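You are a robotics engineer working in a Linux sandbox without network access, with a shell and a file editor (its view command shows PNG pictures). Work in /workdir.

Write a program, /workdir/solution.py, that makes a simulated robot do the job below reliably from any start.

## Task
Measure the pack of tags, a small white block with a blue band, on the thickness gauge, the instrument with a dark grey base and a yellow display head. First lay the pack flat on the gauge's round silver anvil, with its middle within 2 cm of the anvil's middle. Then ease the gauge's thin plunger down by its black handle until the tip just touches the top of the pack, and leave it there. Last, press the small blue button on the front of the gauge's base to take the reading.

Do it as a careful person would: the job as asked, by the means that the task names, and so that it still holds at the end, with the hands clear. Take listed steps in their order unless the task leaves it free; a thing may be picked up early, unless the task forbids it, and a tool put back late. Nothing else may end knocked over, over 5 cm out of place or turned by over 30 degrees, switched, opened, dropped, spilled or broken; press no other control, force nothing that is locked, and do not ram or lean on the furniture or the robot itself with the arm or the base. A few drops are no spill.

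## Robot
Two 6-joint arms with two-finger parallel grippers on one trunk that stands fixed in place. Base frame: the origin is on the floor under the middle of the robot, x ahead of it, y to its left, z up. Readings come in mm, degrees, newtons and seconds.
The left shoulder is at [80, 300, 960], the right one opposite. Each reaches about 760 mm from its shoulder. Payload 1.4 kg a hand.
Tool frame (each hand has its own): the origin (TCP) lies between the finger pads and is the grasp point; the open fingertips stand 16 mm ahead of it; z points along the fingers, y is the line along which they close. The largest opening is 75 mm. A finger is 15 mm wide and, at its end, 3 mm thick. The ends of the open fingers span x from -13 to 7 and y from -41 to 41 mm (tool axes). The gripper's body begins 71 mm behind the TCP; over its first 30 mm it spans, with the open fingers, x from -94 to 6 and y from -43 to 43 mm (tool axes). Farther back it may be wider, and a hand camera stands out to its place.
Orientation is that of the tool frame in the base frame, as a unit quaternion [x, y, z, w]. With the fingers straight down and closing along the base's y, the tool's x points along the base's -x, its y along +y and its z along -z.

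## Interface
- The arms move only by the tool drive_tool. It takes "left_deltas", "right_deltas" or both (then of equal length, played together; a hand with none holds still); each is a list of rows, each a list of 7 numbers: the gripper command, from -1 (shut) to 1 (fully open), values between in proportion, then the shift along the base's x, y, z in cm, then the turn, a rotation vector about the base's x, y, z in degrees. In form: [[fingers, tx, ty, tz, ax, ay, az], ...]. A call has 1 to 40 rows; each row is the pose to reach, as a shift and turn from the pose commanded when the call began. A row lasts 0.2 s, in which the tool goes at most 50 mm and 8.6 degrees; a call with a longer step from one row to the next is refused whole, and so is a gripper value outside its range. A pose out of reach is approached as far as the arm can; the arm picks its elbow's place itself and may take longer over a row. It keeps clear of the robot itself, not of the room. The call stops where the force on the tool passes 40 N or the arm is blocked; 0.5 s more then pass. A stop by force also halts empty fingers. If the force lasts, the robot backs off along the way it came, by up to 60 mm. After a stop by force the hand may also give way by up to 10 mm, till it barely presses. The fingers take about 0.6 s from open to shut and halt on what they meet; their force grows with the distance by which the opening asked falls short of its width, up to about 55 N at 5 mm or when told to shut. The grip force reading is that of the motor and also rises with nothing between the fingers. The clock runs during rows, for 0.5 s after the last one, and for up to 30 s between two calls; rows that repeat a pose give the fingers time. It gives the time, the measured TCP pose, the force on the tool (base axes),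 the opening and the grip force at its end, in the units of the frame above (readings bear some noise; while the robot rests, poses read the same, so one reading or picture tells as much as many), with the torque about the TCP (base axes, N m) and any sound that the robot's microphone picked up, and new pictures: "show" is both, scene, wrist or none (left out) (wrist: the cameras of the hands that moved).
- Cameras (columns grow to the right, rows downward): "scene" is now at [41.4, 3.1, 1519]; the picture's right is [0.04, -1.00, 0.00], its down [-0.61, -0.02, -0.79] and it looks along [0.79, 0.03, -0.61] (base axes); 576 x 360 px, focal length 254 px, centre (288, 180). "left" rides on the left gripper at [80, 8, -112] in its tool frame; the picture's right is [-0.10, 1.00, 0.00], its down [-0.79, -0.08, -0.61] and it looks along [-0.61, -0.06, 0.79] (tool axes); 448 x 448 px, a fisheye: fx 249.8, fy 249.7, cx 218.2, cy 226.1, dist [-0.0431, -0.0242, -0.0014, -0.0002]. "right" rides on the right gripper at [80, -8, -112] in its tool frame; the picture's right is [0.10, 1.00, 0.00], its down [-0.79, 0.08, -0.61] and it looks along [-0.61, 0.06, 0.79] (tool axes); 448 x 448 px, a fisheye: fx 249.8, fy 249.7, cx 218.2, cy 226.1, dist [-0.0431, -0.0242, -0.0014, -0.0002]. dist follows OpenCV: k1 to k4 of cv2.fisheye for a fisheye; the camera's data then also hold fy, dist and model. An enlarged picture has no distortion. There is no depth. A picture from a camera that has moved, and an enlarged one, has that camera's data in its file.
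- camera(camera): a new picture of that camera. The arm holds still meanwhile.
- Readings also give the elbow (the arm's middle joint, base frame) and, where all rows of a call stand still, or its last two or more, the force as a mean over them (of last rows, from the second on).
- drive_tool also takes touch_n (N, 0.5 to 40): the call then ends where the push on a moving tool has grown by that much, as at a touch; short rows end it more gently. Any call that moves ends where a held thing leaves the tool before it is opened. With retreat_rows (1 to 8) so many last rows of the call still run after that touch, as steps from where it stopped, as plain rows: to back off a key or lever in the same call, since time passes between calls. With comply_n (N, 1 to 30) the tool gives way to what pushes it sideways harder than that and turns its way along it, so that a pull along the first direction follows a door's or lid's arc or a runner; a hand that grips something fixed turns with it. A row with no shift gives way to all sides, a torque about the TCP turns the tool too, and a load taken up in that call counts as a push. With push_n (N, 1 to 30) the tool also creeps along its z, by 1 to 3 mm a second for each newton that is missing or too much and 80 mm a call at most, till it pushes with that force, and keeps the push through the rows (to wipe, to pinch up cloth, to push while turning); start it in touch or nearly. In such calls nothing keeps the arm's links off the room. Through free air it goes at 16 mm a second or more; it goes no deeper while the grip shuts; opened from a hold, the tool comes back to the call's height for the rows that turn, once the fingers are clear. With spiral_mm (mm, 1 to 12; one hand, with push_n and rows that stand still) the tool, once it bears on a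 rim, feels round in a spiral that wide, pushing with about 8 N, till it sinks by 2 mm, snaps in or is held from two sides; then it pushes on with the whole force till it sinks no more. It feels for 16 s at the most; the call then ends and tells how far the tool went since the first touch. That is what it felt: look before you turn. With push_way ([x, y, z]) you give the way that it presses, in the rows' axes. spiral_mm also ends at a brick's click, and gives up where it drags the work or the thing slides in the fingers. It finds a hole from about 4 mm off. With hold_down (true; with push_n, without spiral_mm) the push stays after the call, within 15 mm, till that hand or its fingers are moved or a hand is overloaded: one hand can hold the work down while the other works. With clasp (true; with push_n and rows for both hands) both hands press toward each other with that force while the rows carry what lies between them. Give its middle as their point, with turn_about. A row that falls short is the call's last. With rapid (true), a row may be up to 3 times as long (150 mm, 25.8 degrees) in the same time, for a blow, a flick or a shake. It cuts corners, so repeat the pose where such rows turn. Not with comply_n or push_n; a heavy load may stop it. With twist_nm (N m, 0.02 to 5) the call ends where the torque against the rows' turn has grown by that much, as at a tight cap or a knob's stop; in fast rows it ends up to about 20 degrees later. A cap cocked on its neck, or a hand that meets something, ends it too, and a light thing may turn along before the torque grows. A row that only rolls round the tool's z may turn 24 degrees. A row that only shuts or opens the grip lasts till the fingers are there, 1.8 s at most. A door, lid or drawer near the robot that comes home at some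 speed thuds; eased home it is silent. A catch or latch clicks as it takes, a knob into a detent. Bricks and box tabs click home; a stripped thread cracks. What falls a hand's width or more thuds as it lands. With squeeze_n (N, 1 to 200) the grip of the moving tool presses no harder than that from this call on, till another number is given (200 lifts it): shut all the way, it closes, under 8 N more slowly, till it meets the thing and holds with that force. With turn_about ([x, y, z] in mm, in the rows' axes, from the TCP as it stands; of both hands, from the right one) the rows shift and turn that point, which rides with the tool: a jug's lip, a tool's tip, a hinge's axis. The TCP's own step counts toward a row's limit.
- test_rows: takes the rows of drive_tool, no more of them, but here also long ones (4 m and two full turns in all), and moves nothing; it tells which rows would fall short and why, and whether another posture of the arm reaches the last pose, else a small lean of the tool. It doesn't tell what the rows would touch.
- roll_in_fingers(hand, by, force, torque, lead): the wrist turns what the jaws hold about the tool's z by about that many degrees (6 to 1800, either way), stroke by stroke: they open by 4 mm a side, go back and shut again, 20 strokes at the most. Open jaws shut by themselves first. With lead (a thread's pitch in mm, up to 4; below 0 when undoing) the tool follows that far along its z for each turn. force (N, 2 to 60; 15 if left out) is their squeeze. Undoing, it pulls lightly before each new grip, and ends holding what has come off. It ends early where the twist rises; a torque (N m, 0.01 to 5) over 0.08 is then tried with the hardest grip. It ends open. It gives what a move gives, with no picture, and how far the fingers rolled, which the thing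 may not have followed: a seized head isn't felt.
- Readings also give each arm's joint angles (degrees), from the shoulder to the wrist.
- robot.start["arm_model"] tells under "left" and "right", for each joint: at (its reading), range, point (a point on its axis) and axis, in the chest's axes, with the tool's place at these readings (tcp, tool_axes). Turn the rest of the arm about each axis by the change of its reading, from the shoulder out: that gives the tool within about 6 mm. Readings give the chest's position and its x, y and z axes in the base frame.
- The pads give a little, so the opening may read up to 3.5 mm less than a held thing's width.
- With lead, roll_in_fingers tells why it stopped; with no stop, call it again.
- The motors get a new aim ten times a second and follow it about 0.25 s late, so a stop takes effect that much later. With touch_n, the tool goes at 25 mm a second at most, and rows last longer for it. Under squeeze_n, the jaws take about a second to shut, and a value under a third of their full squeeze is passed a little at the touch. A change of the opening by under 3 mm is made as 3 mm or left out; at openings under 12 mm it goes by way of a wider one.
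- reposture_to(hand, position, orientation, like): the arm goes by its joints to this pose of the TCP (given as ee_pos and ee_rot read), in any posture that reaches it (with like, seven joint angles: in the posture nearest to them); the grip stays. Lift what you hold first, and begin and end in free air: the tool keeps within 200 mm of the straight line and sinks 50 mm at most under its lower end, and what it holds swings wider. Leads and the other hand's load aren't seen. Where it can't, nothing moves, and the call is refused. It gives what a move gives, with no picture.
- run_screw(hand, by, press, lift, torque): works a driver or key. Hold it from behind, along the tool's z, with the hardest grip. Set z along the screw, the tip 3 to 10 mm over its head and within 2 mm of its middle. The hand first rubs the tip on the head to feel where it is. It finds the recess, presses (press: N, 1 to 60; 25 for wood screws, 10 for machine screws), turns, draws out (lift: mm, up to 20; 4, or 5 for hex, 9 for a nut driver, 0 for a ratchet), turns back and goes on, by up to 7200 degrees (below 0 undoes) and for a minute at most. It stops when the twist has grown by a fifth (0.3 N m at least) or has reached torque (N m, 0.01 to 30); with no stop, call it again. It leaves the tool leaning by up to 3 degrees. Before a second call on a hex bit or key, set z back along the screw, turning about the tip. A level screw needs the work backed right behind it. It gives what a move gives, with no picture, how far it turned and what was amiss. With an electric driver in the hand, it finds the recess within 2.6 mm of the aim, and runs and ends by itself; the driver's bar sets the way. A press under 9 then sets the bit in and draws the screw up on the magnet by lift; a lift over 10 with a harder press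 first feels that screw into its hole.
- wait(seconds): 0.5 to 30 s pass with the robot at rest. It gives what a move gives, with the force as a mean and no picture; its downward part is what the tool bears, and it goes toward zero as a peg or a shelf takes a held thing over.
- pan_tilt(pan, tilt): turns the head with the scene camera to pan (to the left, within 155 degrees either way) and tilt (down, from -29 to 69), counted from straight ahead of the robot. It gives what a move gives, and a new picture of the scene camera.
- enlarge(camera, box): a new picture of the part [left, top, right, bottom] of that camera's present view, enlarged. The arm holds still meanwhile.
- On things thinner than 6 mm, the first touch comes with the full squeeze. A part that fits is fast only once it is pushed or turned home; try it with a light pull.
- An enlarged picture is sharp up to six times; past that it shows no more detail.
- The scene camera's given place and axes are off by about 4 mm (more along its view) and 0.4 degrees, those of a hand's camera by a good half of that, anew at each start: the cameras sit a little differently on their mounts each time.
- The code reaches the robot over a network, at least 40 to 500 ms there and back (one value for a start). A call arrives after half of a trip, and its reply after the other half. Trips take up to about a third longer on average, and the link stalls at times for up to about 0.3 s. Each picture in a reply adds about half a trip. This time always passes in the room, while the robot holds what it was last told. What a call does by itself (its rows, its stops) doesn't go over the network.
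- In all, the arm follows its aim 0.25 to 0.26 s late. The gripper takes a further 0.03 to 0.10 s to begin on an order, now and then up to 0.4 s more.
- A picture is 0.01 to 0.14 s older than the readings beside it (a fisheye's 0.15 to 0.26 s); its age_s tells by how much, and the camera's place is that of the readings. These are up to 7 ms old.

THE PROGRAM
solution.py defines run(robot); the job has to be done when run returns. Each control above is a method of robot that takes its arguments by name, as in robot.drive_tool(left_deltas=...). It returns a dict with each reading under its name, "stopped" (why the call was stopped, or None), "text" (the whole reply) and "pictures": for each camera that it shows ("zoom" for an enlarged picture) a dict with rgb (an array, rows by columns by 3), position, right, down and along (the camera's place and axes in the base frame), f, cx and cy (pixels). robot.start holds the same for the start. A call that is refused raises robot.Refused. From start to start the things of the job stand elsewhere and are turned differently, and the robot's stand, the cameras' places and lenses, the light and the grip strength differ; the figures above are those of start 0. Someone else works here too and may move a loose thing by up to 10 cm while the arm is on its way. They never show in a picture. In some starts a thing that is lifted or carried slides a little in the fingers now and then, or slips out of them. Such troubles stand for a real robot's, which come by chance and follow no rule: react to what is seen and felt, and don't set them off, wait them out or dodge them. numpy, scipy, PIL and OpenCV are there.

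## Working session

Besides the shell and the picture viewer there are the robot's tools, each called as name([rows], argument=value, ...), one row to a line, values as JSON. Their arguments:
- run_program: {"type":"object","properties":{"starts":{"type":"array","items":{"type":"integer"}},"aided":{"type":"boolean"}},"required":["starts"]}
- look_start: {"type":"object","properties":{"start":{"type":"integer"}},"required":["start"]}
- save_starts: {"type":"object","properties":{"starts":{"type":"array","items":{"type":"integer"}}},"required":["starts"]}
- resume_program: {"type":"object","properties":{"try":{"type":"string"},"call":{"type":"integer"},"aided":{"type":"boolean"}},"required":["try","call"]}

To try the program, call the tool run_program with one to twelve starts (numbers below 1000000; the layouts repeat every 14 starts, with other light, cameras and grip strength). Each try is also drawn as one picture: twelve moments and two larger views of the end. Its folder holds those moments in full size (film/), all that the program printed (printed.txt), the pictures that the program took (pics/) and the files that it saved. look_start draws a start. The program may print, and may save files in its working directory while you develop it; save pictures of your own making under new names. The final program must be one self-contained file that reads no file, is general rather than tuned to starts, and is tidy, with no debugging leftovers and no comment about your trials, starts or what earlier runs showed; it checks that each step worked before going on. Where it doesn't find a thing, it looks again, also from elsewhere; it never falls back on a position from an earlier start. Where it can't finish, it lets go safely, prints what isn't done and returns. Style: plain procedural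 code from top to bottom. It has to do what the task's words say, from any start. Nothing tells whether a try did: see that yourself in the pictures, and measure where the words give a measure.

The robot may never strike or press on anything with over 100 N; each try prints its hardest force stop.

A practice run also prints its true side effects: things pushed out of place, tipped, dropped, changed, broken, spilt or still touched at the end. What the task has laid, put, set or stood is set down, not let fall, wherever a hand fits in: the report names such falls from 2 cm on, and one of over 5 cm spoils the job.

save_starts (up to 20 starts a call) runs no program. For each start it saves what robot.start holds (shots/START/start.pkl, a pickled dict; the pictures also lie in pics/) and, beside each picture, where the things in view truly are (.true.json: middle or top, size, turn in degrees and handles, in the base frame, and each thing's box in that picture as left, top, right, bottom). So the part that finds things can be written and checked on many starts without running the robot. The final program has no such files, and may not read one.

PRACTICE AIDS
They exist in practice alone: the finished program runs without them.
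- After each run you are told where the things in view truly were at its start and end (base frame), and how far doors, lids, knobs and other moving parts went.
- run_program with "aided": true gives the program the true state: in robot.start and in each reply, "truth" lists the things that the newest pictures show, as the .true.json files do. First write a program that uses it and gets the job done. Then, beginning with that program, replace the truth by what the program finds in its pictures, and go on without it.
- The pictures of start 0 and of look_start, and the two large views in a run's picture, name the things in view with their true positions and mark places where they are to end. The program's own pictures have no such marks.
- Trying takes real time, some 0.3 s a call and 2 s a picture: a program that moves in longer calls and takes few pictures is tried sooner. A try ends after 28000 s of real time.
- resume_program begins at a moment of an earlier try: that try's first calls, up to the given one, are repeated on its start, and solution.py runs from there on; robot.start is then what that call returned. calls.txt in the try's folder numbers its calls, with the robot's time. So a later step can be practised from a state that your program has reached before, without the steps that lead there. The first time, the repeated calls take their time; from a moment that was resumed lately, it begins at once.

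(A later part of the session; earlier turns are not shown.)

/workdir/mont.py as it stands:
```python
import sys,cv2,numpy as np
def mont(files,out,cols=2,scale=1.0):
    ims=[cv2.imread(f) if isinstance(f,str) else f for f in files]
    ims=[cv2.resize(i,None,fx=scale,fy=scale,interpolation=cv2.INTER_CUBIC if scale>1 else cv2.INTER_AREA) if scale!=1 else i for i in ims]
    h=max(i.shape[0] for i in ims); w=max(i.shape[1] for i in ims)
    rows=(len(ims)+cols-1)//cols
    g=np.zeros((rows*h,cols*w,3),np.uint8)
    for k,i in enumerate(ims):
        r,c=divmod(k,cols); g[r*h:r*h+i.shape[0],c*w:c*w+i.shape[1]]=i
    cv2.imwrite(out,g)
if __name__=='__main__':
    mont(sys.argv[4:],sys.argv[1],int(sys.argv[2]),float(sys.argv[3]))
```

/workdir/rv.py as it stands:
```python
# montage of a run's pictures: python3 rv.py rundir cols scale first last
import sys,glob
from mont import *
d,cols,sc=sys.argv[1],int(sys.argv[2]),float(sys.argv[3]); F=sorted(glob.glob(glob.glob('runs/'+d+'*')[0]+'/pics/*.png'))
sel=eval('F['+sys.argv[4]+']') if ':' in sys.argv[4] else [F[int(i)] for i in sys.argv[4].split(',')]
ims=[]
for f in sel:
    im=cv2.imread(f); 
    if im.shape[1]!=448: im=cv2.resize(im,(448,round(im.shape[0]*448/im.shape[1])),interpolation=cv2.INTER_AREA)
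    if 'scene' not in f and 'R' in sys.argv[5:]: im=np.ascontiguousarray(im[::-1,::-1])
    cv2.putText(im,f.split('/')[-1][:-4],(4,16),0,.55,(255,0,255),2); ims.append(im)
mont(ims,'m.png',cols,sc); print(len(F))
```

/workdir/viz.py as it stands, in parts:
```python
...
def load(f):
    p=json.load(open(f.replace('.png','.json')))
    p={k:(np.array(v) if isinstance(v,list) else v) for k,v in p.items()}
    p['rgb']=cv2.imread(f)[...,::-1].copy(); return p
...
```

run_program(starts=[0,1,2,3,4,5,7,8], aided=true)

```text
start 0: the program ran to its end; ended at 138 s after 90 calls; force stops 0; side effects: none; picture: runs/010_start0/film.png
truly, at the start (base frame, mm): blank tag pack middle [550.0, -43.0, 875.0], turned -180.0 degrees; thickness gauge anvil top [670.0, -225.0, 950.0], turned 90.0 degrees; thickness gauge plunger middle [670.0, -216.0, 1066.0], slid to 0.1 (shut 0.0, open 50.0); thickness gauge read button middle [630.0, -133.0, 891.0], slid to -0.0 (shut 0.0, open 3.0); tool unit top drawer middle [750.0, 89.0, 728.0], slid to 0.0 (shut 0.0, open 408.0)
truly, at the end (base frame, mm): blank tag pack middle [664.0, -225.0, 965.0], turned 179.0 degrees; thickness gauge anvil top [670.0, -225.0, 950.0], turned 90.0 degrees; thickness gauge plunger middle [670.0, -216.0, 1046.0], slid to 20.0 (shut 0.0, open 50.0); thickness gauge read button middle [630.0, -133.0, 891.0], slid to -0.0 (shut 0.0, open 3.0); tool unit top drawer middle [750.0, 89.0, 728.0], slid to 0.0 (shut 0.0, open 408.0); wafer tweezers middle [912.0, -34.0, 864.0], turned 110.0 degrees; chip tray middle [862.0, -360.0, 864.0], turned 175.0 degrees; spray bottle middle [863.0, -430.0, 995.0], turned 180.0 degrees
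truly, parts that move: thickness gauge plunger slides from 0 (shut) to 50 (open) mm: 0.1 at the start, 0.1 to 20 on the way, 20 at the end; thickness gauge read button slides from 0 (shut) to 3 (open) mm: -0 at the start, -0 to 2.6 on the way, -0 at the end; tool unit top drawer slides from 0 (shut) to 408 (open) mm: 0 at the start, 0 to 0 on the way, 0 at the end; tool unit third drawer slides from 0 (shut) to 408 (open) mm: 0 at the start, 0 to 0 on the way, 0 at the end; second spray bottle trigger turns from 0 (shut) to 20 (open) degrees: -0 at the start, -0 to -0 on the way, -0 at the end

start 1: the program ran to its end; ended at 138 s after 97 calls; force stops 0; side effects: none; picture: runs/010_start1/film.png
truly, at the start (base frame, mm): blank tag pack middle [597.0, -28.0, 875.0], turned -180.0 degrees; thickness gauge anvil top [620.0, -175.0, 950.0], turned 90.0 degrees; thickness gauge plunger middle [620.0, -166.0, 1066.0], slid to 0.1 (shut 0.0, open 50.0); thickness gauge read button middle [580.0, -83.0, 891.0], slid to -0.0 (shut 0.0, open 3.0); chip tray middle [770.0, -280.0, 864.0], turned 175.0 degrees; tool unit top drawer middle [700.0, 139.0, 728.0], slid to 0.0 (shut 0.0, open 408.0); spray bottle middle [771.0, -350.0, 995.0], turned 180.0 degrees; wafer carrier middle [790.0, -90.0, 867.0], turned 170.0 degrees
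truly, at the end (base frame, mm): blank tag pack middle [614.0, -176.0, 965.0], turned 179.0 degrees; thickness gauge anvil top [620.0, -175.0, 950.0], turned 90.0 degrees; thickness gauge plunger middle [620.0, -166.0, 1046.0], slid to 20.0 (shut 0.0, open 50.0); thickness gauge read button middle [580.0, -83.0, 891.0], slid to -0.0 (shut 0.0, open 3.0); tool unit top drawer middle [700.0, 139.0, 728.0], slid to 0.0 (shut 0.0, open 408.0); wafer tweezers middle [820.0, 46.0, 864.0], turned 110.0 degrees; spray bottle middle [771.0, -350.0, 995.0], turned 180.0 degrees; chip tray middle [770.0, -280.0, 864.0], turned 175.0 degrees; wafer carrier middle [790.0, -90.0, 867.0], turned 170.0 degrees
truly, parts that move: thickness gauge plunger slides from 0 (shut) to 50 (open) mm: 0.1 at the start, 0.1 to 20 on the way, 20 at the end; thickness gauge read button slides from 0 (shut) to 3 (open) mm: -0 at the start, -0 to 2.7 on the way, -0 at the end; tool unit top drawer slides from 0 (shut) to 408 (open) mm: 0 at the start, 0 to 0 on the way, 0 at the end; second spray bottle trigger turns from 0 (shut) to 20 (open) degrees: -0 at the start, -0 to -0 on the way, -0 at the end; tool unit third drawer slides from 0 (shut) to 408 (open) mm: 0 at the start, 0 to 0 on the way, 0 at the end

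start 2: the program ran to its end; ended at 114 s after 88 calls; force stops 0; side effects: none; picture: runs/010_start2/film.png
truly, at the start (base frame, mm): blank tag pack middle [610.0, -18.0, 875.0], turned -180.0 degrees; thickness gauge anvil top [670.0, -175.0, 950.0], turned 90.0 degrees; thickness gauge plunger middle [670.0, -166.0, 1066.0], slid to 0.1 (shut 0.0, open 50.0); thickness gauge read button middle [630.0, -83.0, 891.0], slid to -0.0 (shut 0.0, open 3.0); tool unit top drawer middle [750.0, 139.0, 728.0], slid to 0.0 (shut 0.0, open 408.0)
truly, at the end (base frame, mm): blank tag pack middle [663.0, -175.0, 965.0], turned 180.0 degrees; thickness gauge anvil top [670.0, -175.0, 950.0], turned 90.0 degrees; thickness gauge plunger middle [670.0, -166.0, 1046.0], slid to 20.0 (shut 0.0, open 50.0); thickness gauge read button middle [630.0, -83.0, 891.0], slid to -0.0 (shut 0.0, open 3.0); wafer carrier middle [885.0, -120.0, 867.0], turned 170.0 degrees; wafer tweezers middle [915.0, 16.0, 864.0], turned 110.0 degrees; tool unit top drawer middle [750.0, 139.0, 728.0], slid to 0.0 (shut 0.0, open 408.0); chip tray middle [865.0, -310.0, 864.0], turned 175.0 degrees; oxidised wafer middle [1019.0, -11.0, 900.0], turned 137.0 degrees; yellow wafer stand middle [1020.0, -10.0, 880.0], turned 90.0 degrees; spray bottle middle [865.0, -380.0, 995.0], turned 180.0 degrees; photoresist bottle middle [1015.0, -200.0, 926.0], turned 180.0 degrees; lid middle [1015.0, -200.0, 986.0], turned 180.0 degrees; tool unit third drawer middle [750.0, 142.0, 574.0], slid to 0.0 (shut 0.0, open 408.0)
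truly, parts that move: thickness gauge plunger slides from 0 (shut) to 50 (open) mm: 0.1 at the start, -0 to 20 on the way, 20 at the end; thickness gauge read button slides from 0 (shut) to 3 (open) mm: -0 at the start, -0 to 2.5 on the way, -0 at the end; tool unit top drawer slides from 0 (shut) to 408 (open) mm: 0 at the start, 0 to 0 on the way, 0 at the end; tool unit third drawer slides from 0 (shut) to 408 (open) mm: 0 at the start, 0 to 0 on the way, 0 at the end; second spray bottle trigger turns from 0 (shut) to 20 (open) degrees: -0 at the start, -0 to -0 on the way, -0 at the end

start 3: the program ran to its end; ended at 165 s after 94 calls; force stops 0; side effects: none; picture: runs/010_start3/film.png
truly, at the start (base frame, mm): blank tag pack middle [526.0, -131.0, 875.0], turned -180.0 degrees; thickness gauge anvil top [620.0, -275.0, 950.0], turned 90.0 degrees; thickness gauge plunger middle [620.0, -266.0, 1066.0], slid to 0.1 (shut 0.0, open 50.0); thickness gauge read button middle [580.0, -183.0, 891.0], slid to -0.0 (shut 0.0, open 3.0); wafer carrier middle [790.0, -277.0, 867.0], turned 170.0 degrees; chip tray middle [770.0, -467.0, 864.0], turned 175.0 degrees; tool unit top drawer middle [700.0, 39.0, 728.0], slid to 0.0 (shut 0.0, open 408.0); spray bottle middle [771.0, -537.0, 995.0], turned 180.0 degrees
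truly, at the end (base frame, mm): blank tag pack middle [613.0, -276.0, 965.0], turned 180.0 degrees; thickness gauge anvil top [620.0, -275.0, 950.0], turned 90.0 degrees; thickness gauge plunger middle [620.0, -266.0, 1046.0], slid to 20.0 (shut 0.0, open 50.0); thickness gauge read button middle [580.0, -183.0, 891.0], slid to -0.0 (shut 0.0, open 3.0); tool unit top drawer middle [700.0, 39.0, 728.0], slid to 0.0 (shut 0.0, open 408.0); wafer carrier middle [790.0, -277.0, 867.0], turned 170.0 degrees; wafer tweezers middle [820.0, -141.0, 864.0], turned 110.0 degrees; chip tray middle [770.0, -467.0, 864.0], turned 175.0 degrees; spray bottle middle [771.0, -537.0, 995.0], turned 180.0 degrees
truly, parts that move: thickness gauge plunger slides from 0 (shut) to 50 (open) mm: 0.1 at the start, 0 to 20 on the way, 20 at the end; thickness gauge read button slides from 0 (shut) to 3 (open) mm: -0 at the start, -0 to 2 on the way, -0 at the end; tool unit top drawer slides from 0 (shut) to 408 (open) mm: 0 at the start, 0 to 0 on the way, 0 at the end; tool unit third drawer slides from 0 (shut) to 408 (open) mm: 0 at the start, 0 to 0 on the way, 0 at the end; second spray bottle trigger turns from 0 (shut) to 20 (open) degrees: -0 at the start, -0 to -0 on the way, -0 at the end

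start 4: the program ran to its end; ended at 147 s after 99 calls; force stops 1, the hardest at 43 N; side effects: none; picture: runs/010_start4/film.png
truly, at the start (base frame, mm): blank tag pack middle [490.0, -21.0, 875.0], turned 180.0 degrees; thickness gauge anvil top [620.0, -225.0, 950.0], turned 90.0 degrees; thickness gauge plunger middle [620.0, -216.0, 1066.0], slid to 0.1 (shut 0.0, open 50.0); thickness gauge read button middle [580.0, -133.0, 891.0], slid to -0.0 (shut 0.0, open 3.0); chip tray middle [770.0, -318.0, 864.0], turned 175.0 degrees; spray bottle middle [771.0, -388.0, 995.0], turned 180.0 degrees; tool unit top drawer middle [700.0, 89.0, 728.0], slid to 0.0 (shut 0.0, open 408.0); wafer carrier middle [790.0, -128.0, 867.0], turned 170.0 degrees
truly, at the end (base frame, mm): blank tag pack middle [614.0, -228.0, 965.0], turned 179.0 degrees; thickness gauge anvil top [620.0, -225.0, 950.0], turned 90.0 degrees; thickness gauge plunger middle [620.0, -216.0, 1046.0], slid to 20.0 (shut 0.0, open 50.0); thickness gauge read button middle [580.0, -133.0, 891.0], slid to -0.0 (shut 0.0, open 3.0); wafer carrier middle [790.0, -128.0, 867.0], turned 170.0 degrees; wafer tweezers middle [820.0, 8.0, 864.0], turned 110.0 degrees; chip tray middle [770.0, -318.0, 864.0], turned 175.0 degrees; tool unit top drawer middle [700.0, 89.0, 728.0], slid to 0.0 (shut 0.0, open 408.0); spray bottle middle [771.0, -388.0, 995.0], turned 180.0 degrees; photoresist bottle middle [920.0, -208.0, 926.0], turned 180.0 degrees; lid middle [920.0, -208.0, 986.0], turned 180.0 degrees; second spray bottle trigger middle [807.0, -388.0, 1085.0], turned to -0.0 degrees (shut 0.0, open 20.0); oxidised wafer middle [969.0, -61.0, 900.0], turned 137.0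 degrees; yellow wafer stand middle [970.0, -60.0, 880.0], turned 90.0 degrees; tool unit third drawer middle [700.0, 92.0, 574.0], slid to 0.0 (shut 0.0, open 408.0); swab tub middle [890.0, -398.0, 929.0], turned 180.0 degrees
truly, parts that move: thickness gauge plunger slides from 0 (shut) to 50 (open) mm: 0.1 at the start, 0 to 20 on the way, 20 at the end; thickness gauge read button slides from 0 (shut) to 3 (open) mm: -0 at the start, -0 to 2.2 on the way, -0 at the end; tool unit top drawer slides from 0 (shut) to 408 (open) mm: 0 at the start, 0 to 0 on the way, 0 at the end; second spray bottle trigger turns from 0 (shut) to 20 (open) degrees: -0 at the start, -0 to -0 on the way, -0 at the end; tool unit third drawer slides from 0 (shut) to 408 (open) mm: 0 at the start, 0 to 0 on the way, 0 at the end
Not done: the right hand was stopped on its way

start 5: the program ran to its end; ended at 130 s after 97 calls; force stops 0; side effects: none; picture: runs/010_start5/film.png
truly, at the start (base frame, mm): blank tag pack middle [504.0, -35.0, 875.0], turned -180.0 degrees; thickness gauge anvil top [620.0, -225.0, 950.0], turned 90.0 degrees; thickness gauge plunger middle [620.0, -216.0, 1066.0], slid to 0.1 (shut 0.0, open 50.0); thickness gauge read button middle [580.0, -133.0, 891.0], slid to -0.0 (shut 0.0, open 3.0); tool unit top drawer middle [700.0, 89.0, 728.0], slid to 0.0 (shut 0.0, open 408.0); chip tray middle [817.0, -360.0, 864.0], turned 175.0 degrees; spray bottle middle [817.0, -430.0, 995.0], turned 180.0 degrees
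truly, at the end (base frame, mm): blank tag pack middle [613.0, -225.0, 965.0], turned 179.0 degrees; thickness gauge anvil top [620.0, -225.0, 950.0], turned 90.0 degrees; thickness gauge plunger middle [620.0, -216.0, 1046.0], slid to 20.0 (shut 0.0, open 50.0); thickness gauge read button middle [580.0, -133.0, 891.0], slid to -0.0 (shut 0.0, open 3.0); tool unit top drawer middle [700.0, 89.0, 728.0], slid to 0.0 (shut 0.0, open 408.0); wafer tweezers middle [867.0, -34.0, 864.0], turned 110.0 degrees
truly, parts that move: thickness gauge plunger slides from 0 (shut) to 50 (open) mm: 0.1 at the start, 0 to 20 on the way, 20 at the end; thickness gauge read button slides from 0 (shut) to 3 (open) mm: -0 at the start, -0 to 1.8 on the way, -0 at the end; tool unit top drawer slides from 0 (shut) to 408 (open) mm: 0 at the start, 0 to 0 on the way, 0 at the end; tool unit third drawer slides from 0 (shut) to 408 (open) mm: 0 at the start, 0 to 0 on the way, 0 at the end; second spray bottle trigger turns from 0 (shut) to 20 (open) degrees: -0 at the start, -0 to -0 on the way, -0 at the end

start 7: the program ran to its end; ended at 177 s after 94 calls; force stops 0; side effects: none; picture: runs/010_start7/film.png
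truly, at the start (base frame, mm): blank tag pack middle [580.0, -4.0, 875.0], turned -180.0 degrees; thickness gauge anvil top [620.0, -175.0, 950.0], turned 90.0 degrees; thickness gauge plunger middle [620.0, -166.0, 1066.0], slid to 0.1 (shut 0.0, open 50.0); thickness gauge read button middle [580.0, -83.0, 891.0], slid to -0.0 (shut 0.0, open 3.0); tool unit top drawer middle [700.0, 139.0, 728.0], slid to 0.0 (shut 0.0, open 408.0); chip tray middle [770.0, -248.0, 864.0], turned 175.0 degrees; spray bottle middle [773.0, -319.0, 996.0], turned 180.0 degrees
truly, at the end (base frame, mm): blank tag pack middle [614.0, -177.0, 965.0], turned 180.0 degrees; thickness gauge anvil top [620.0, -175.0, 950.0], turned 90.0 degrees; thickness gauge plunger middle [620.0, -166.0, 1046.0], slid to 20.0 (shut 0.0, open 50.0); thickness gauge read button middle [580.0, -83.0, 891.0], slid to -0.0 (shut 0.0, open 3.0); tool unit top drawer middle [700.0, 139.0, 728.0], slid to 0.0 (shut 0.0, open 408.0); wafer tweezers middle [820.0, 78.0, 864.0], turned 110.0 degrees; spray bottle middle [773.0, -319.0, 996.0], turned 180.0 degrees; chip tray middle [770.0, -248.0, 864.0], turned 175.0 degrees; second spray bottle trigger middle [811.0, -320.0, 1085.0], turned to -0.0 degrees (shut 0.0, open 20.0); wafer carrier middle [790.0, -58.0, 867.0], turned 170.0 degrees
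truly, parts that move: thickness gauge plunger slides from 0 (shut) to 50 (open) mm: 0.1 at the start, -0 to 20 on the way, 20 at the end; thickness gauge read button slides from 0 (shut) to 3 (open) mm: -0 at the start, -0 to 2.8 on the way, -0 at the end; tool unit top drawer slides from 0 (shut) to 408 (open) mm: 0 at the start, 0 to 0 on the way, 0 at the end; second spray bottle trigger turns from 0 (shut) to 20 (open) degrees: -0 at the start, -0 to -0 on the way, -0 at the end; tool unit third drawer slides from 0 (shut) to 408 (open) mm: 0 at the start, 0 to 0 on the way, 0 at the end

start 8: the program ran to its end; ended at 137 s after 86 calls; force stops 0; side effects: none; picture: runs/010_start8/film.png
truly, at the start (base frame, mm): blank tag pack middle [548.0, -17.0, 875.0], turned -180.0 degrees; thickness gauge anvil top [620.0, -225.0, 950.0], turned 90.0 degrees; thickness gauge plunger middle [620.0, -216.0, 1066.0], slid to 0.1 (shut 0.0, open 50.0); thickness gauge read button middle [580.0, -133.0, 891.0], slid to -0.0 (shut 0.0, open 3.0); tool unit top drawer middle [700.0, 89.0, 728.0], slid to 0.0 (shut 0.0, open 408.0); chip tray middle [808.0, -360.0, 864.0], turned 175.0 degrees; spray bottle middle [809.0, -430.0, 995.0], turned 180.0 degrees
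truly, at the end (base frame, mm): blank tag pack middle [613.0, -228.0, 965.0], turned 179.0 degrees; thickness gauge anvil top [620.0, -225.0, 950.0], turned 90.0 degrees; thickness gauge plunger middle [620.0, -216.0, 1046.0], slid to 20.0 (shut 0.0, open 50.0); thickness gauge read button middle [580.0, -133.0, 891.0], slid to -0.0 (shut 0.0, open 3.0); tool unit top drawer middle [700.0, 89.0, 728.0], slid to 0.0 (shut 0.0, open 408.0); spray bottle middle [809.0, -430.0, 995.0], turned 180.0 degrees; chip tray middle [808.0, -360.0, 864.0], turned 175.0 degrees; wafer tweezers middle [858.0, -34.0, 864.0], turned 110.0 degrees; wafer carrier middle [828.0, -170.0, 867.0], turned 170.0 degrees
truly, parts that move: thickness gauge plunger slides from 0 (shut) to 50 (open) mm: 0.1 at the start, 0.1 to 20 on the way, 20 at the end; thickness gauge read button slides from 0 (shut) to 3 (open) mm: -0 at the start, -0 to 3 on the way, -0 at the end; tool unit top drawer slides from 0 (shut) to 408 (open) mm: 0 at the start, 0 to 0 on the way, 0 at the end; tool unit third drawer slides from 0 (shut) to 408 (open) mm: 0 at the start, 0 to 0 on the way, 0 at the end; second spray bottle trigger turns from 0 (shut) to 20 (open) degrees: -0 at the start, -0 to -0 on the way, -0 at the end
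```

```bash
cd /workdir; tail -14 runs/010_start4/dev.txt | cut -c1-150; python3 - <<'E'
import pickle
L=pickle.load(open('/workdir/runs/010_start4/log.pkl','rb'))
for n,k,r in L[-3:]:
    print(n,len(k.get('right_deltas',[])),[round(v,1) for v in k['right_deltas'][-1]]); print('\n'.join(l for l in r['text'].split('\n') if not l.startswith(('left','chest','head'))))
E
for s in 0 1 2 3 4 5 7 8; do echo == $s; grep -E "clear|shut|lifted|opened|laid" runs/010_start$s/dev.txt | cut -c1-130; grep -E "meas" runs/010_start$s/dev.txt | awk '{print}' | sed -E 's/.*\] ([01]\.[0-9]+) .*diff/\1/' | tr -s ' ' | tr '\n' ';' ; echo; done
```

```text
  plunger [ 58. 119.] [ 58. 154.] [  1.7  -1.  -20.1]
#74 plunger 20.1 F [ 3.   1.  -0.7] w 48.8   | pack [-6. -3. 15.] 179.0 0 pl 20.0 bt -0.0
  reg right 181 225 [0.7 7.3 4.3] [-1.   0.1 -2.4]
  reg right 156 207 [-0.2  0.3 -1. ] [-0.1 -0.3  0. ]
#84 button [0.8 0.9 2.5] 0.4 F [ 2.1  0.8 -0.3] w 0.0   | pack [-6. -3. 15.] 179.0 0 pl 20.0 bt -0.0
  reg right 167 220 [-0.4 -0.1 -1.6] [ 0.  -0.2  0.2]
#87 button [1. 1. 1.] 0.5 F [ 3.7  1.4 -0.5] w 0.0   | pack [-6. -3. 15.] 179.0 0 pl 20.0 bt -0.0
#88 press [-1.7 -2.7 -2. ] 1.3 F [ 4.6  4.2 -1.3] w 0.0   | pack [-6. -3. 15.] 179.0 0 pl 20.0 bt -0.0
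#89 press [-1.8 -2.1 -1.6] 1.5 F [-0.3  1.6 -2.2] w 0.0   | pack [-6. -3. 15.] 179.0 0 pl 20.0 bt 0.2
#90 press [-1.8 -0.6 -1.3] 1.6 F [ 2.9  4.9 -0.6] w 0.0   | pack [-6. -3. 15.] 179.0 0 pl 20.0 bt 1.1
#91 press [-1.7  0.2 -1.7] 1.4 F [ 4.8  5.  -1.4] w 0.0   | pack [-6. -3. 15.] 179.0 0 pl 20.0 bt 1.5
#92 press [-1.3  1.3 -2.2] 1.2 F [ 0.6  2.4 -1.4] w 0.0  ['heard: click'] | pack [-6. -3. 15.] 179.0 0 pl 20.0 bt 2.2
#98 off [ 1.1 20.1 -0.2] 4.9 F [-12.4 -22.    7.9] w 0.7   | pack [-6. -3. 15.] 179.0 0 pl 20.0 bt -0.0
Not done: the right hand was stopped on its way
drive_tool 4 [-1.0, 0.2, 2.2, -0.0, 4.3, -0.9, 2.4]
time: 142.9
right_ee_pos: [573.7, -112.0, 899.3]
right_ee_rot: [0.201, 0.881, -0.112, 0.413]
right_wrist_force: [-10.1, -16.3, 4.6]
right_wrist_torque: [0.1, -0.11, -0.28]
right_grip_width: 0.5
right_grasp_force: 7.2
right_joint angles: [29.1, 42.9, 0.0, 73.0, 30.6, 130.5, 42.1]
right_elbow: [234.0, -203.2, 1153.1]
right joints allow a turn about the tool's z of: [70.0, -160.0]
drive_tool 4 [-1.0, 0.2, 2.1, 0.0, 4.3, -1.0, 2.1]
time: 144.5
right_ee_pos: [573.6, -110.8, 898.7]
right_ee_rot: [0.2, 0.881, -0.112, 0.413]
right_wrist_force: [-13.5, -21.7, 6.8]
right_wrist_torque: [0.06, -0.05, -0.22]
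right_grip_width: 0.7
right_grasp_force: 9.2
right_joint angles: [29.2, 43.0, 0.0, 72.9, 30.6, 130.4, 42.1]
right_elbow: [235.1, -202.1, 1152.8]
right joints allow a turn about the tool's z of: [70.0, -170.0]
drive_tool 15 [-1.0, -17.7, -13.5, 11.4, 4.2, -1.1, 24.0]
time: 146.5
right_ee_pos: [579.2, -109.8, 922.9]
right_ee_rot: [0.199, 0.875, 0.002, 0.442]
right_wrist_force: [1.8, 1.6, 2.0]
right_wrist_torque: [-0.03, -0.05, -0.04]
right_grip_width: 0.0
right_grasp_force: 0.1
right_joint angles: [26.2, 33.6, 0.0, 86.3, 14.7, 119.8, 39.1]
right_elbow: [208.9, -226.8, 1179.9]
right joints allow a turn about the tool's z of: [80.0, -160.0]
stops so far: 1, the hardest at 43 N
stopped in row 7 (right hand): the force on the tool passed its limit at 43 N (the readings are from after the stop); the commanded pose is now the measured one
== 0
#19 clear 82.5 F [-3.6 -2.  -0.8] w 75.0   | pack [-120.  182.  -75.] -180.0 0 pl 0.1 bt -0.0
#23 shut [ 0.7 -1.5  1.7] 0.2 F [-3.3 -1.8  1. ] w 54.0   | pack [-120.  182.  -75.] 180.0 0 pl 0.1 bt -0.0
#24 lifted  F [ 0.1  0.2 -4.1] w 54.0   | pack [-128.  177.  -40.] 180.0 6 pl 0.1 bt -0.0
#47 opened  F [ 0.7  0.  -3.1] w 75.0   | pack [-6.  0. 15.] 179.0 0 pl 0.1 bt -0.0
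#50 laid  F [ 4.2 -0.3  0.7] w 75.0   | pack [-6.  0. 15.] 179.0 0 pl 0.1 bt -0.0
0.85 [ 3.8 0. -0.9] [-0. -0.8 -1.8];0.86 [-0.5 0. 0.4] [ 0. -0.6 -0.2];0.91 [ 1.5 0.2 -2.2] [-0.4 1.9 0. ];0.83 [-0.3 0.1 -0.1] [-0.1 -0.1 -0. ];0.77 [1.1 0.1 0.1] [-0. -0.1 -0. ];0.92 [-0.5 0.1 -0. ] [0.1 0.1 0.1];0.92 [-0. 0.1 -0.2] [ 0. -0.3 0. ];0.84 [ 1.6 0.1 -0.6] [-0.6 -0.2 -0.8];
== 1
#19 clear 6.5 F [-4.5 -2.5  0.5] w 74.9   | pack [-23. 147. -75.] -180.0 0 pl 0.1 bt -0.0
#23 shut [0.8 1.  1.8] 0.4 F [-3.1 -1.3  0.9] w 54.0   | pack [-23. 146. -75.] -179.0 0 pl 0.1 bt -0.0
#24 lifted  F [-0.4  0.2 -4.5] w 54.0   | pack [-32. 140. -45.] -179.0 5 pl 0.1 bt -0.0
#48 opened  F [ 0.9  0.  -0.9] w 74.9   | pack [-6. -1. 15.] 179.0 0 pl 0.1 bt -0.0
#51 laid  F [5.6 0.9 0.3] w 74.9   | pack [-6. -1. 15.] 179.0 0 pl 0.1 bt -0.0
0.87 [ 5.7 0.6 -1.6] [-0.2 -0.5 -1.2];0.9 [-0.9 0.5 0.3] [-0. -0.6 0.6];0.84 [ 0.9 0.1 -1.7] [-0.1 0.3 0.5];0.93 [ 0.3 0.2 -0.2] [ 0. -0.2 0.3];0.89 [ 0.2 0.1 -0. ] [ 0. -0.1 0.2];0.95 [-0.2 0.1 0.3] [-0. 0.1 0.1];0.94 [ 0.4 0.1 -1.5] [-0. 0.1 0.1];0.85 [ 0.9 -0.8 -0.6] [-0.4 -0.1 -0.6];
== 2
#20 clear 26.3 F [-1.7 -0.4  0.4] w 75.0   | pack [-60. 157. -75.] -180.0 0 pl 0.1 bt -0.0
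#24 shut [ 0.2 -0.   2.7] 0.3 F [1.1 0.1 2.2] w 54.1   | pack [-60. 157. -75.] -180.0 0 pl 0.1 bt -0.0
#25 lifted  F [-0.6 -0.9 -4.4] w 53.8   | pack [-67. 152. -44.] -179.0 4 pl 0.1 bt -0.0
#42 opened  F [ 1.  -0.3 -1.5] w 75.0   | pack [-7.  0. 15.] 180.0 0 pl 0.1 bt -0.0
#45 laid  F [5.8 1.2 1.6] w 75.0   | pack [-7.  0. 15.] 180.0 0 pl 0.1 bt -0.0
0.85 [ 3.5 0.5 -0.7] [ 0.1 0.1 -0.3];0.84 [-1.4 0.6 0.4] [ 0.2 -0.6 0.6];0.79 [ 4.4 0.1 -0.5] [-0.1 -1. -0. ];0.81 [-1.4 0.2 -0.2] [-0.2 0.1 -0. ];0.84 [-0.3 0.1 0. ] [ 0.1 -0.1 0. ];0.83 [0.6 0.1 0.4] [-0.2 -0. -0.1];0.92 [-0.3 0.1 -0.2] [-0.1 -0.1 0.1];0.89 [-0.3 0.6 -0. ] [-0.5 -0.2 0.2];
== 3
#19 clear 36.1 F [-3.  -0.6  1. ] w 74.9   | pack [-94. 144. -75.] -180.0 0 pl 0.1 bt -0.0
#23 shut [ 0.4 -0.1  1.2] 0.2 F [-1.  -0.3  1.2] w 54.0   | pack [-94. 144. -75.] 180.0 0 pl 0.1 bt -0.0
#24 lifted  F [ 0.9 -0.2 -4.1] w 54.0   | pack [-103.  140.  -37.] -180.0 4 pl 0.1 bt -0.0
#43 opened  F [ 1.1 -0.2 -0.7] w 72.4   | pack [-7. -1. 15.] 180.0 0 pl 0.1 bt -0.0
#46 laid  F [ 3.  -0.6  1. ] w 72.4   | pack [-7. -1. 15.] 180.0 0 pl 0.1 bt -0.0
0.83 [ 5.4 0.5 -1.2] [-0.1 -0.3 -0.5];0.84 [-0.9 0.4 0.3] [ 0.2 -0.6 0.8];0.91 [ 2.9 0.2 -0.4] [-0.2 -0.3 0.1];0.84 [-0.1 0.1 -0.6] [-0. 0.2 0. ];0.84 [0.6 0.1 0.2] [-0.1 -0.1 0.1];0.81 [ 0.2 0.1 -0.5] [ 0. 0.1 -0. ];0.87 [ 0.5 0.1 -0.4] [-0.1 -0.2 0.2];0.84 [-0.3 -0. -0.3] [-0.5 -0.1 0.3];
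== 4
#20 clear 104.3 F [-0.7  1.2  1.1] w 75.0   | pack [-130.  204.  -75.] 180.0 0 pl 0.1 bt -0.0
#23 shut [0.8 0.2 0.9] 0.3 F [-1.2  0.4  2.6] w 53.9   | pack [-130.  205.  -75.] 180.0 0 pl 0.1 bt -0.0
#24 lifted  F [-0.5 -1.3 -5. ] w 53.9   | pack [-137.  196.  -36.] 180.0 4 pl 0.1 bt -0.0
#46 opened  F [-0.3 -0.8 -1.5] w 74.9   | pack [-6. -3. 15.] 179.0 0 pl 0.1 bt -0.0
#49 laid  F [ 4.2 -0.1  1.3] w 74.9   | pack [-6. -3. 15.] 179.0 0 pl 0.1 bt -0.0
0.88 [-0.2 0.3 0.2] [ 0. -0.8 0.1];0.87 [-1. -0.9 0.3] [ 0. -0.6 -1.8];0.95 [-0.4 0.1 -0.3] [-0.1 -0.4 -0.1];0.95 [ 0.8 0.1 -0.6] [-0.1 0. -0.2];0.9 [ 0.9 0.1 -0. ] [-0. -0.3 -0.1];0.93 [0.7 0. 0.2] [ 0.2 -0. -0.2];0.92 [-1.3 0.1 0. ] [-0.1 -0.1 0. ];0.89 [ 0.9 -3.1 -0.4] [-0.4 -0.2 -0.7];
== 5
#20 clear 85.8 F [-0.6 -1.8 -0.4] w 75.2   | pack [-116.  190.  -75.] -180.0 0 pl 0.1 bt -0.0
#24 shut [-0.7 -0.8  0.7] 0.3 F [-1.2  0.4  1.5] w 54.0   | pack [-115.  192.  -75.] 179.0 0 pl 0.1 bt -0.0
#25 lifted  F [-0.9  0.1 -4.7] w 54.0   | pack [-124.  185.  -37.] 180.0 4 pl 0.1 bt -0.0
#45 opened  F [-0.6 -0.1 -2. ] w 74.8   | pack [-7.  0. 15.] 179.0 0 pl 0.1 bt -0.0
#48 laid  F [3.3 1.4 0.7] w 74.8   | pack [-7.  0. 15.] 179.0 0 pl 0.1 bt -0.0
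0.81 [ 1.4 0.3 -0.4] [-0.1 -0.7 -0.7];0.86 [-1.1 0.3 0.4] [ 0.1 -0.7 0.3];0.92 [ 1.9 0.2 -1.1] [-0.5 -0.1 0. ];0.9 [ 0.7 0.2 -0.3] [-0. -0. 0.];0.86 [ 0.4 0.1 -0.2] [ 0.1 -0.3 0. ];0.88 [0.6 0.1 0.2] [-0.1 -0.1 0. ];0.88 [-0.2 0.1 0. ] [-0.1 0.1 -0. ];0.85 [-0. 0.7 -0.3] [-0.4 -0.2 -0.3];
== 7
#20 clear 34.6 F [2.5 2.6 1.9] w 75.0   | pack [-40. 171. -75.] -180.0 0 pl 0.1 bt -0.0
#24 shut [-1.2 -0.6  1.4] 0.4 F [-2.5 -2.5 -0. ] w 54.0   | pack [-40. 170. -75.] -180.0 0 pl 0.1 bt -0.0
#25 lifted  F [ 2.6  2.1 -4.4] w 54.0   | pack [-46. 166. -41.] -180.0 4 pl 0.1 bt -0.0
#47 opened  F [-0.9 -0.3 -0.4] w 75.0   | pack [-6. -2. 15.] 180.0 0 pl 0.1 bt -0.0
#50 laid  F [4.  1.4 0.7] w 75.0   | pack [-6. -2. 15.] 180.0 0 pl 0.1 bt -0.0
0.83 [-1.5 -0.2 0.7] [ 0.2 -0.4 -0.2];0.91 [-0.9 0.5 0.4] [ 0.2 -0.6 0.7];0.82 [ 2. 0.1 -1.9] [0.5 0.1 0.2];0.83 [-0.8 0.2 0.8] [-0.7 -0.2 0.3];0.86 [ 0.6 0.2 -0.7] [-0.3 -0.2 0.1];0.83 [-0.2 0.1 1.1] [-0.1 0.1 0.1];0.94 [-0.3 0.1 -1.1] [-0. -0. 0.];0.84 [ 0.5 -1.2 -0.5] [-0.3 -0.1 0.3];
== 8
#20 clear 77.9 F [-3.4 -2.8 -0.2] w 75.0   | pack [-72. 208. -75.] -180.0 0 pl 0.1 bt -0.0
#25 shut [-0.9  0.  -0.5] 0.2 F [-0.7 -0.8  2.5] w 53.8   | pack [-72. 208. -75.] -180.0 0 pl 0.1 bt -0.0
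#26 lifted  F [-0.3  0.1 -4.4] w 53.8   | pack [-80. 203. -41.] -180.0 4 pl 0.1 bt -0.0
#45 opened  F [ 1.8  0.3 -1.5] w 72.7   | pack [-7. -3. 15.] 179.0 0 pl 0.1 bt -0.0
#48 laid  F [3.7 0.7 0.7] w 72.7   | pack [-7. -3. 15.] 179.0 0 pl 0.1 bt -0.0
0.81 [-4.5 -0.8 -1. ] [-0.1 0.1 0.3];0.85 [-1.1 0.5 0.4] [ 0.2 -0.7 0.7];0.82 [ 2.3 0.2 -1. ] [-0.1 -0. 0.1];0.84 [-0.7 0.2 -0.1] [-0.2 0.1 0.1];0.79 [ 0.8 0.1 -0.1] [-0.2 -0.3 0.1];0.85 [ 0.1 0.1 -0.1] [ 0. 0.4 -0.1];0.94 [-0.1 0.1 0. ] [ 0.1 -0.3 -0. ];0.9 [ 0.1 -2.6 -0.2] [-0.3 -0.3 -0.4];
```

```bash
cd /workdir; for s in 0 1 2 3 5 7 8; do echo == $s; grep -E "press|off" runs/010_start$s/dev.txt | tail -2 | cut -d'|' -f1; done
cat > exp2.py <<'E'

def run(robot):
    for cam,box in (('right',[168,140,278,250]),('left',[200,110,300,210])):
        robot.camera(camera=cam); r=robot.enlarge(camera=cam,box=box)
    print([t for t in r['truth'] if 'button' in t['name']])
E
cp solution.py sol_bak.py; cp exp2.py solution.py
```

```text
== 0
#86 press [-0.1 -2.6  0.9] 1.5 F [ 1.9  3.5 -1.6] w 0.0  ['heard: click'] 
#88 off [-0.4  2.3 -2.1] 0.9 F [-6.4 -3.8 -1.6] w 0.0   
== 1
#93 press [0.8 0.2 8. ] 1.4 F [ 4.7  5.9 -1.2] w 0.0  ['heard: click'] 
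#95 off [-1.1  2.5 -6.7] 0.8 F [-2.7 -3.9 -0.3] w 0.0   
== 2
#84 press [-1.3 -3.4  5.4] 2.0 F [ 0.2  2.3 -3. ] w 0.0  ['heard: click'] 
#86 off [0.1 1.6 1. ] 0.8 F [0.5 1.1 0.3] w 0.0   
== 3
#90 press [-1.9  1.3  0.4] 1.2 F [ 3.7  2.9 -2.8] w 0.0  ['heard: click'] 
#92 off [1.  3.2 0.8] 1.5 F [-6.  -2.3 -0.4] w 0.0   
== 5
#89 press [-0.7  1.5 -0.9] 1.0 F [-0.1  2.3 -1.1] w 0.0  ['heard: click'] 
#95 off [ 1.1 20.4  0.4] 4.6 F [-10.4 -17.6   8.6] w 0.4   
== 7
#90 press [ 0.7  0.8 -1.2] 1.2 F [-2.6  0.8 -2.5] w 0.0  ['heard: click'] 
#92 off [ 0.6  2.5 -2.7] 0.9 F [-3.6 -2.8 -0.5] w 0.0   
== 8
#82 press [-0.4 -3.2 -0.6] 1.9 F [ 5.8  5.6 -0.5] w 0.0  ['heard: click'] 
#84 off [ 0.5  1.  -0.6] 0.9 F [-4.1 -3.1 -0.3] w 0.0   
```

resume_program(try="runs/010_start4", call=98, aided=true)

```text
start 4: the program ran to its end; ended at 146 s after 4 calls; force stops 0; side effects: gauge read is still touched; picture: runs/011_start4/film.png
truly, at the start (base frame, mm): blank tag pack middle [490.0, -21.0, 875.0], turned 180.0 degrees; thickness gauge anvil top [620.0, -225.0, 950.0], turned 90.0 degrees; thickness gauge plunger middle [620.0, -216.0, 1066.0], slid to 0.1 (shut 0.0, open 50.0); thickness gauge read button middle [580.0, -133.0, 891.0], slid to -0.0 (shut 0.0, open 3.0); chip tray middle [770.0, -318.0, 864.0], turned 175.0 degrees; spray bottle middle [771.0, -388.0, 995.0], turned 180.0 degrees; tool unit top drawer middle [700.0, 89.0, 728.0], slid to 0.0 (shut 0.0, open 408.0); wafer carrier middle [790.0, -128.0, 867.0], turned 170.0 degrees
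truly, at the end (base frame, mm): blank tag pack middle [614.0, -228.0, 965.0], turned 179.0 degrees; thickness gauge anvil top [620.0, -225.0, 950.0], turned 90.0 degrees; thickness gauge plunger middle [620.0, -216.0, 1046.0], slid to 20.0 (shut 0.0, open 50.0); thickness gauge read button middle [580.0, -133.0, 891.0], slid to -0.0 (shut 0.0, open 3.0); wafer carrier middle [790.0, -128.0, 867.0], turned 170.0 degrees; wafer tweezers middle [820.0, 8.0, 864.0], turned 110.0 degrees; chip tray middle [770.0, -318.0, 864.0], turned 175.0 degrees; tool unit top drawer middle [700.0, 89.0, 728.0], slid to 0.0 (shut 0.0, open 408.0); spray bottle middle [771.0, -388.0, 995.0], turned 180.0 degrees; photoresist bottle middle [920.0, -208.0, 926.0], turned 180.0 degrees; lid middle [920.0, -208.0, 986.0], turned 180.0 degrees; second spray bottle trigger middle [807.0, -388.0, 1085.0], turned to -0.0 degrees (shut 0.0, open 20.0); oxidised wafer middle [969.0, -61.0, 900.0], turned 137.0 degrees; yellow wafer stand middle [970.0, -60.0, 880.0], turned 90.0 degrees; tool unit third drawer middle [700.0, 92.0, 574.0], slid to 0.0 (shut 0.0, open 408.0); swab tub middle [890.0, -398.0, 929.0], turned 180.0 degrees
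truly, parts that move: thickness gauge plunger slides from 0 (shut) to 50 (open) mm: 0.1 at the start, 0 to 20 on the way, 20 at the end; thickness gauge read button slides from 0 (shut) to 3 (open) mm: -0 at the start, -0 to 2.2 on the way, -0 at the end; tool unit top drawer slides from 0 (shut) to 408 (open) mm: 0 at the start, 0 to 0 on the way, 0 at the end; second spray bottle trigger turns from 0 (shut) to 20 (open) degrees: -0 at the start, -0 to -0 on the way, -0 at the end; tool unit third drawer slides from 0 (shut) to 408 (open) mm: 0 at the start, 0 to 0 on the way, 0 at the end
[{'name': 'thickness gauge read button', 'centre': [580.0, -133.0, 891.0], 'handles': [[580.0, -129.0, 891.0]], 'moves': 'slides', 'axis': [0.0, -1.0, 0.0], 'now': -0.0, 'shut_open': [0.0, 3.0]}]
```

```bash
cd /workdir; cp sol_bak.py solution.py; python3 rv.py 011 4 1 -4: R
```

```text
4
```

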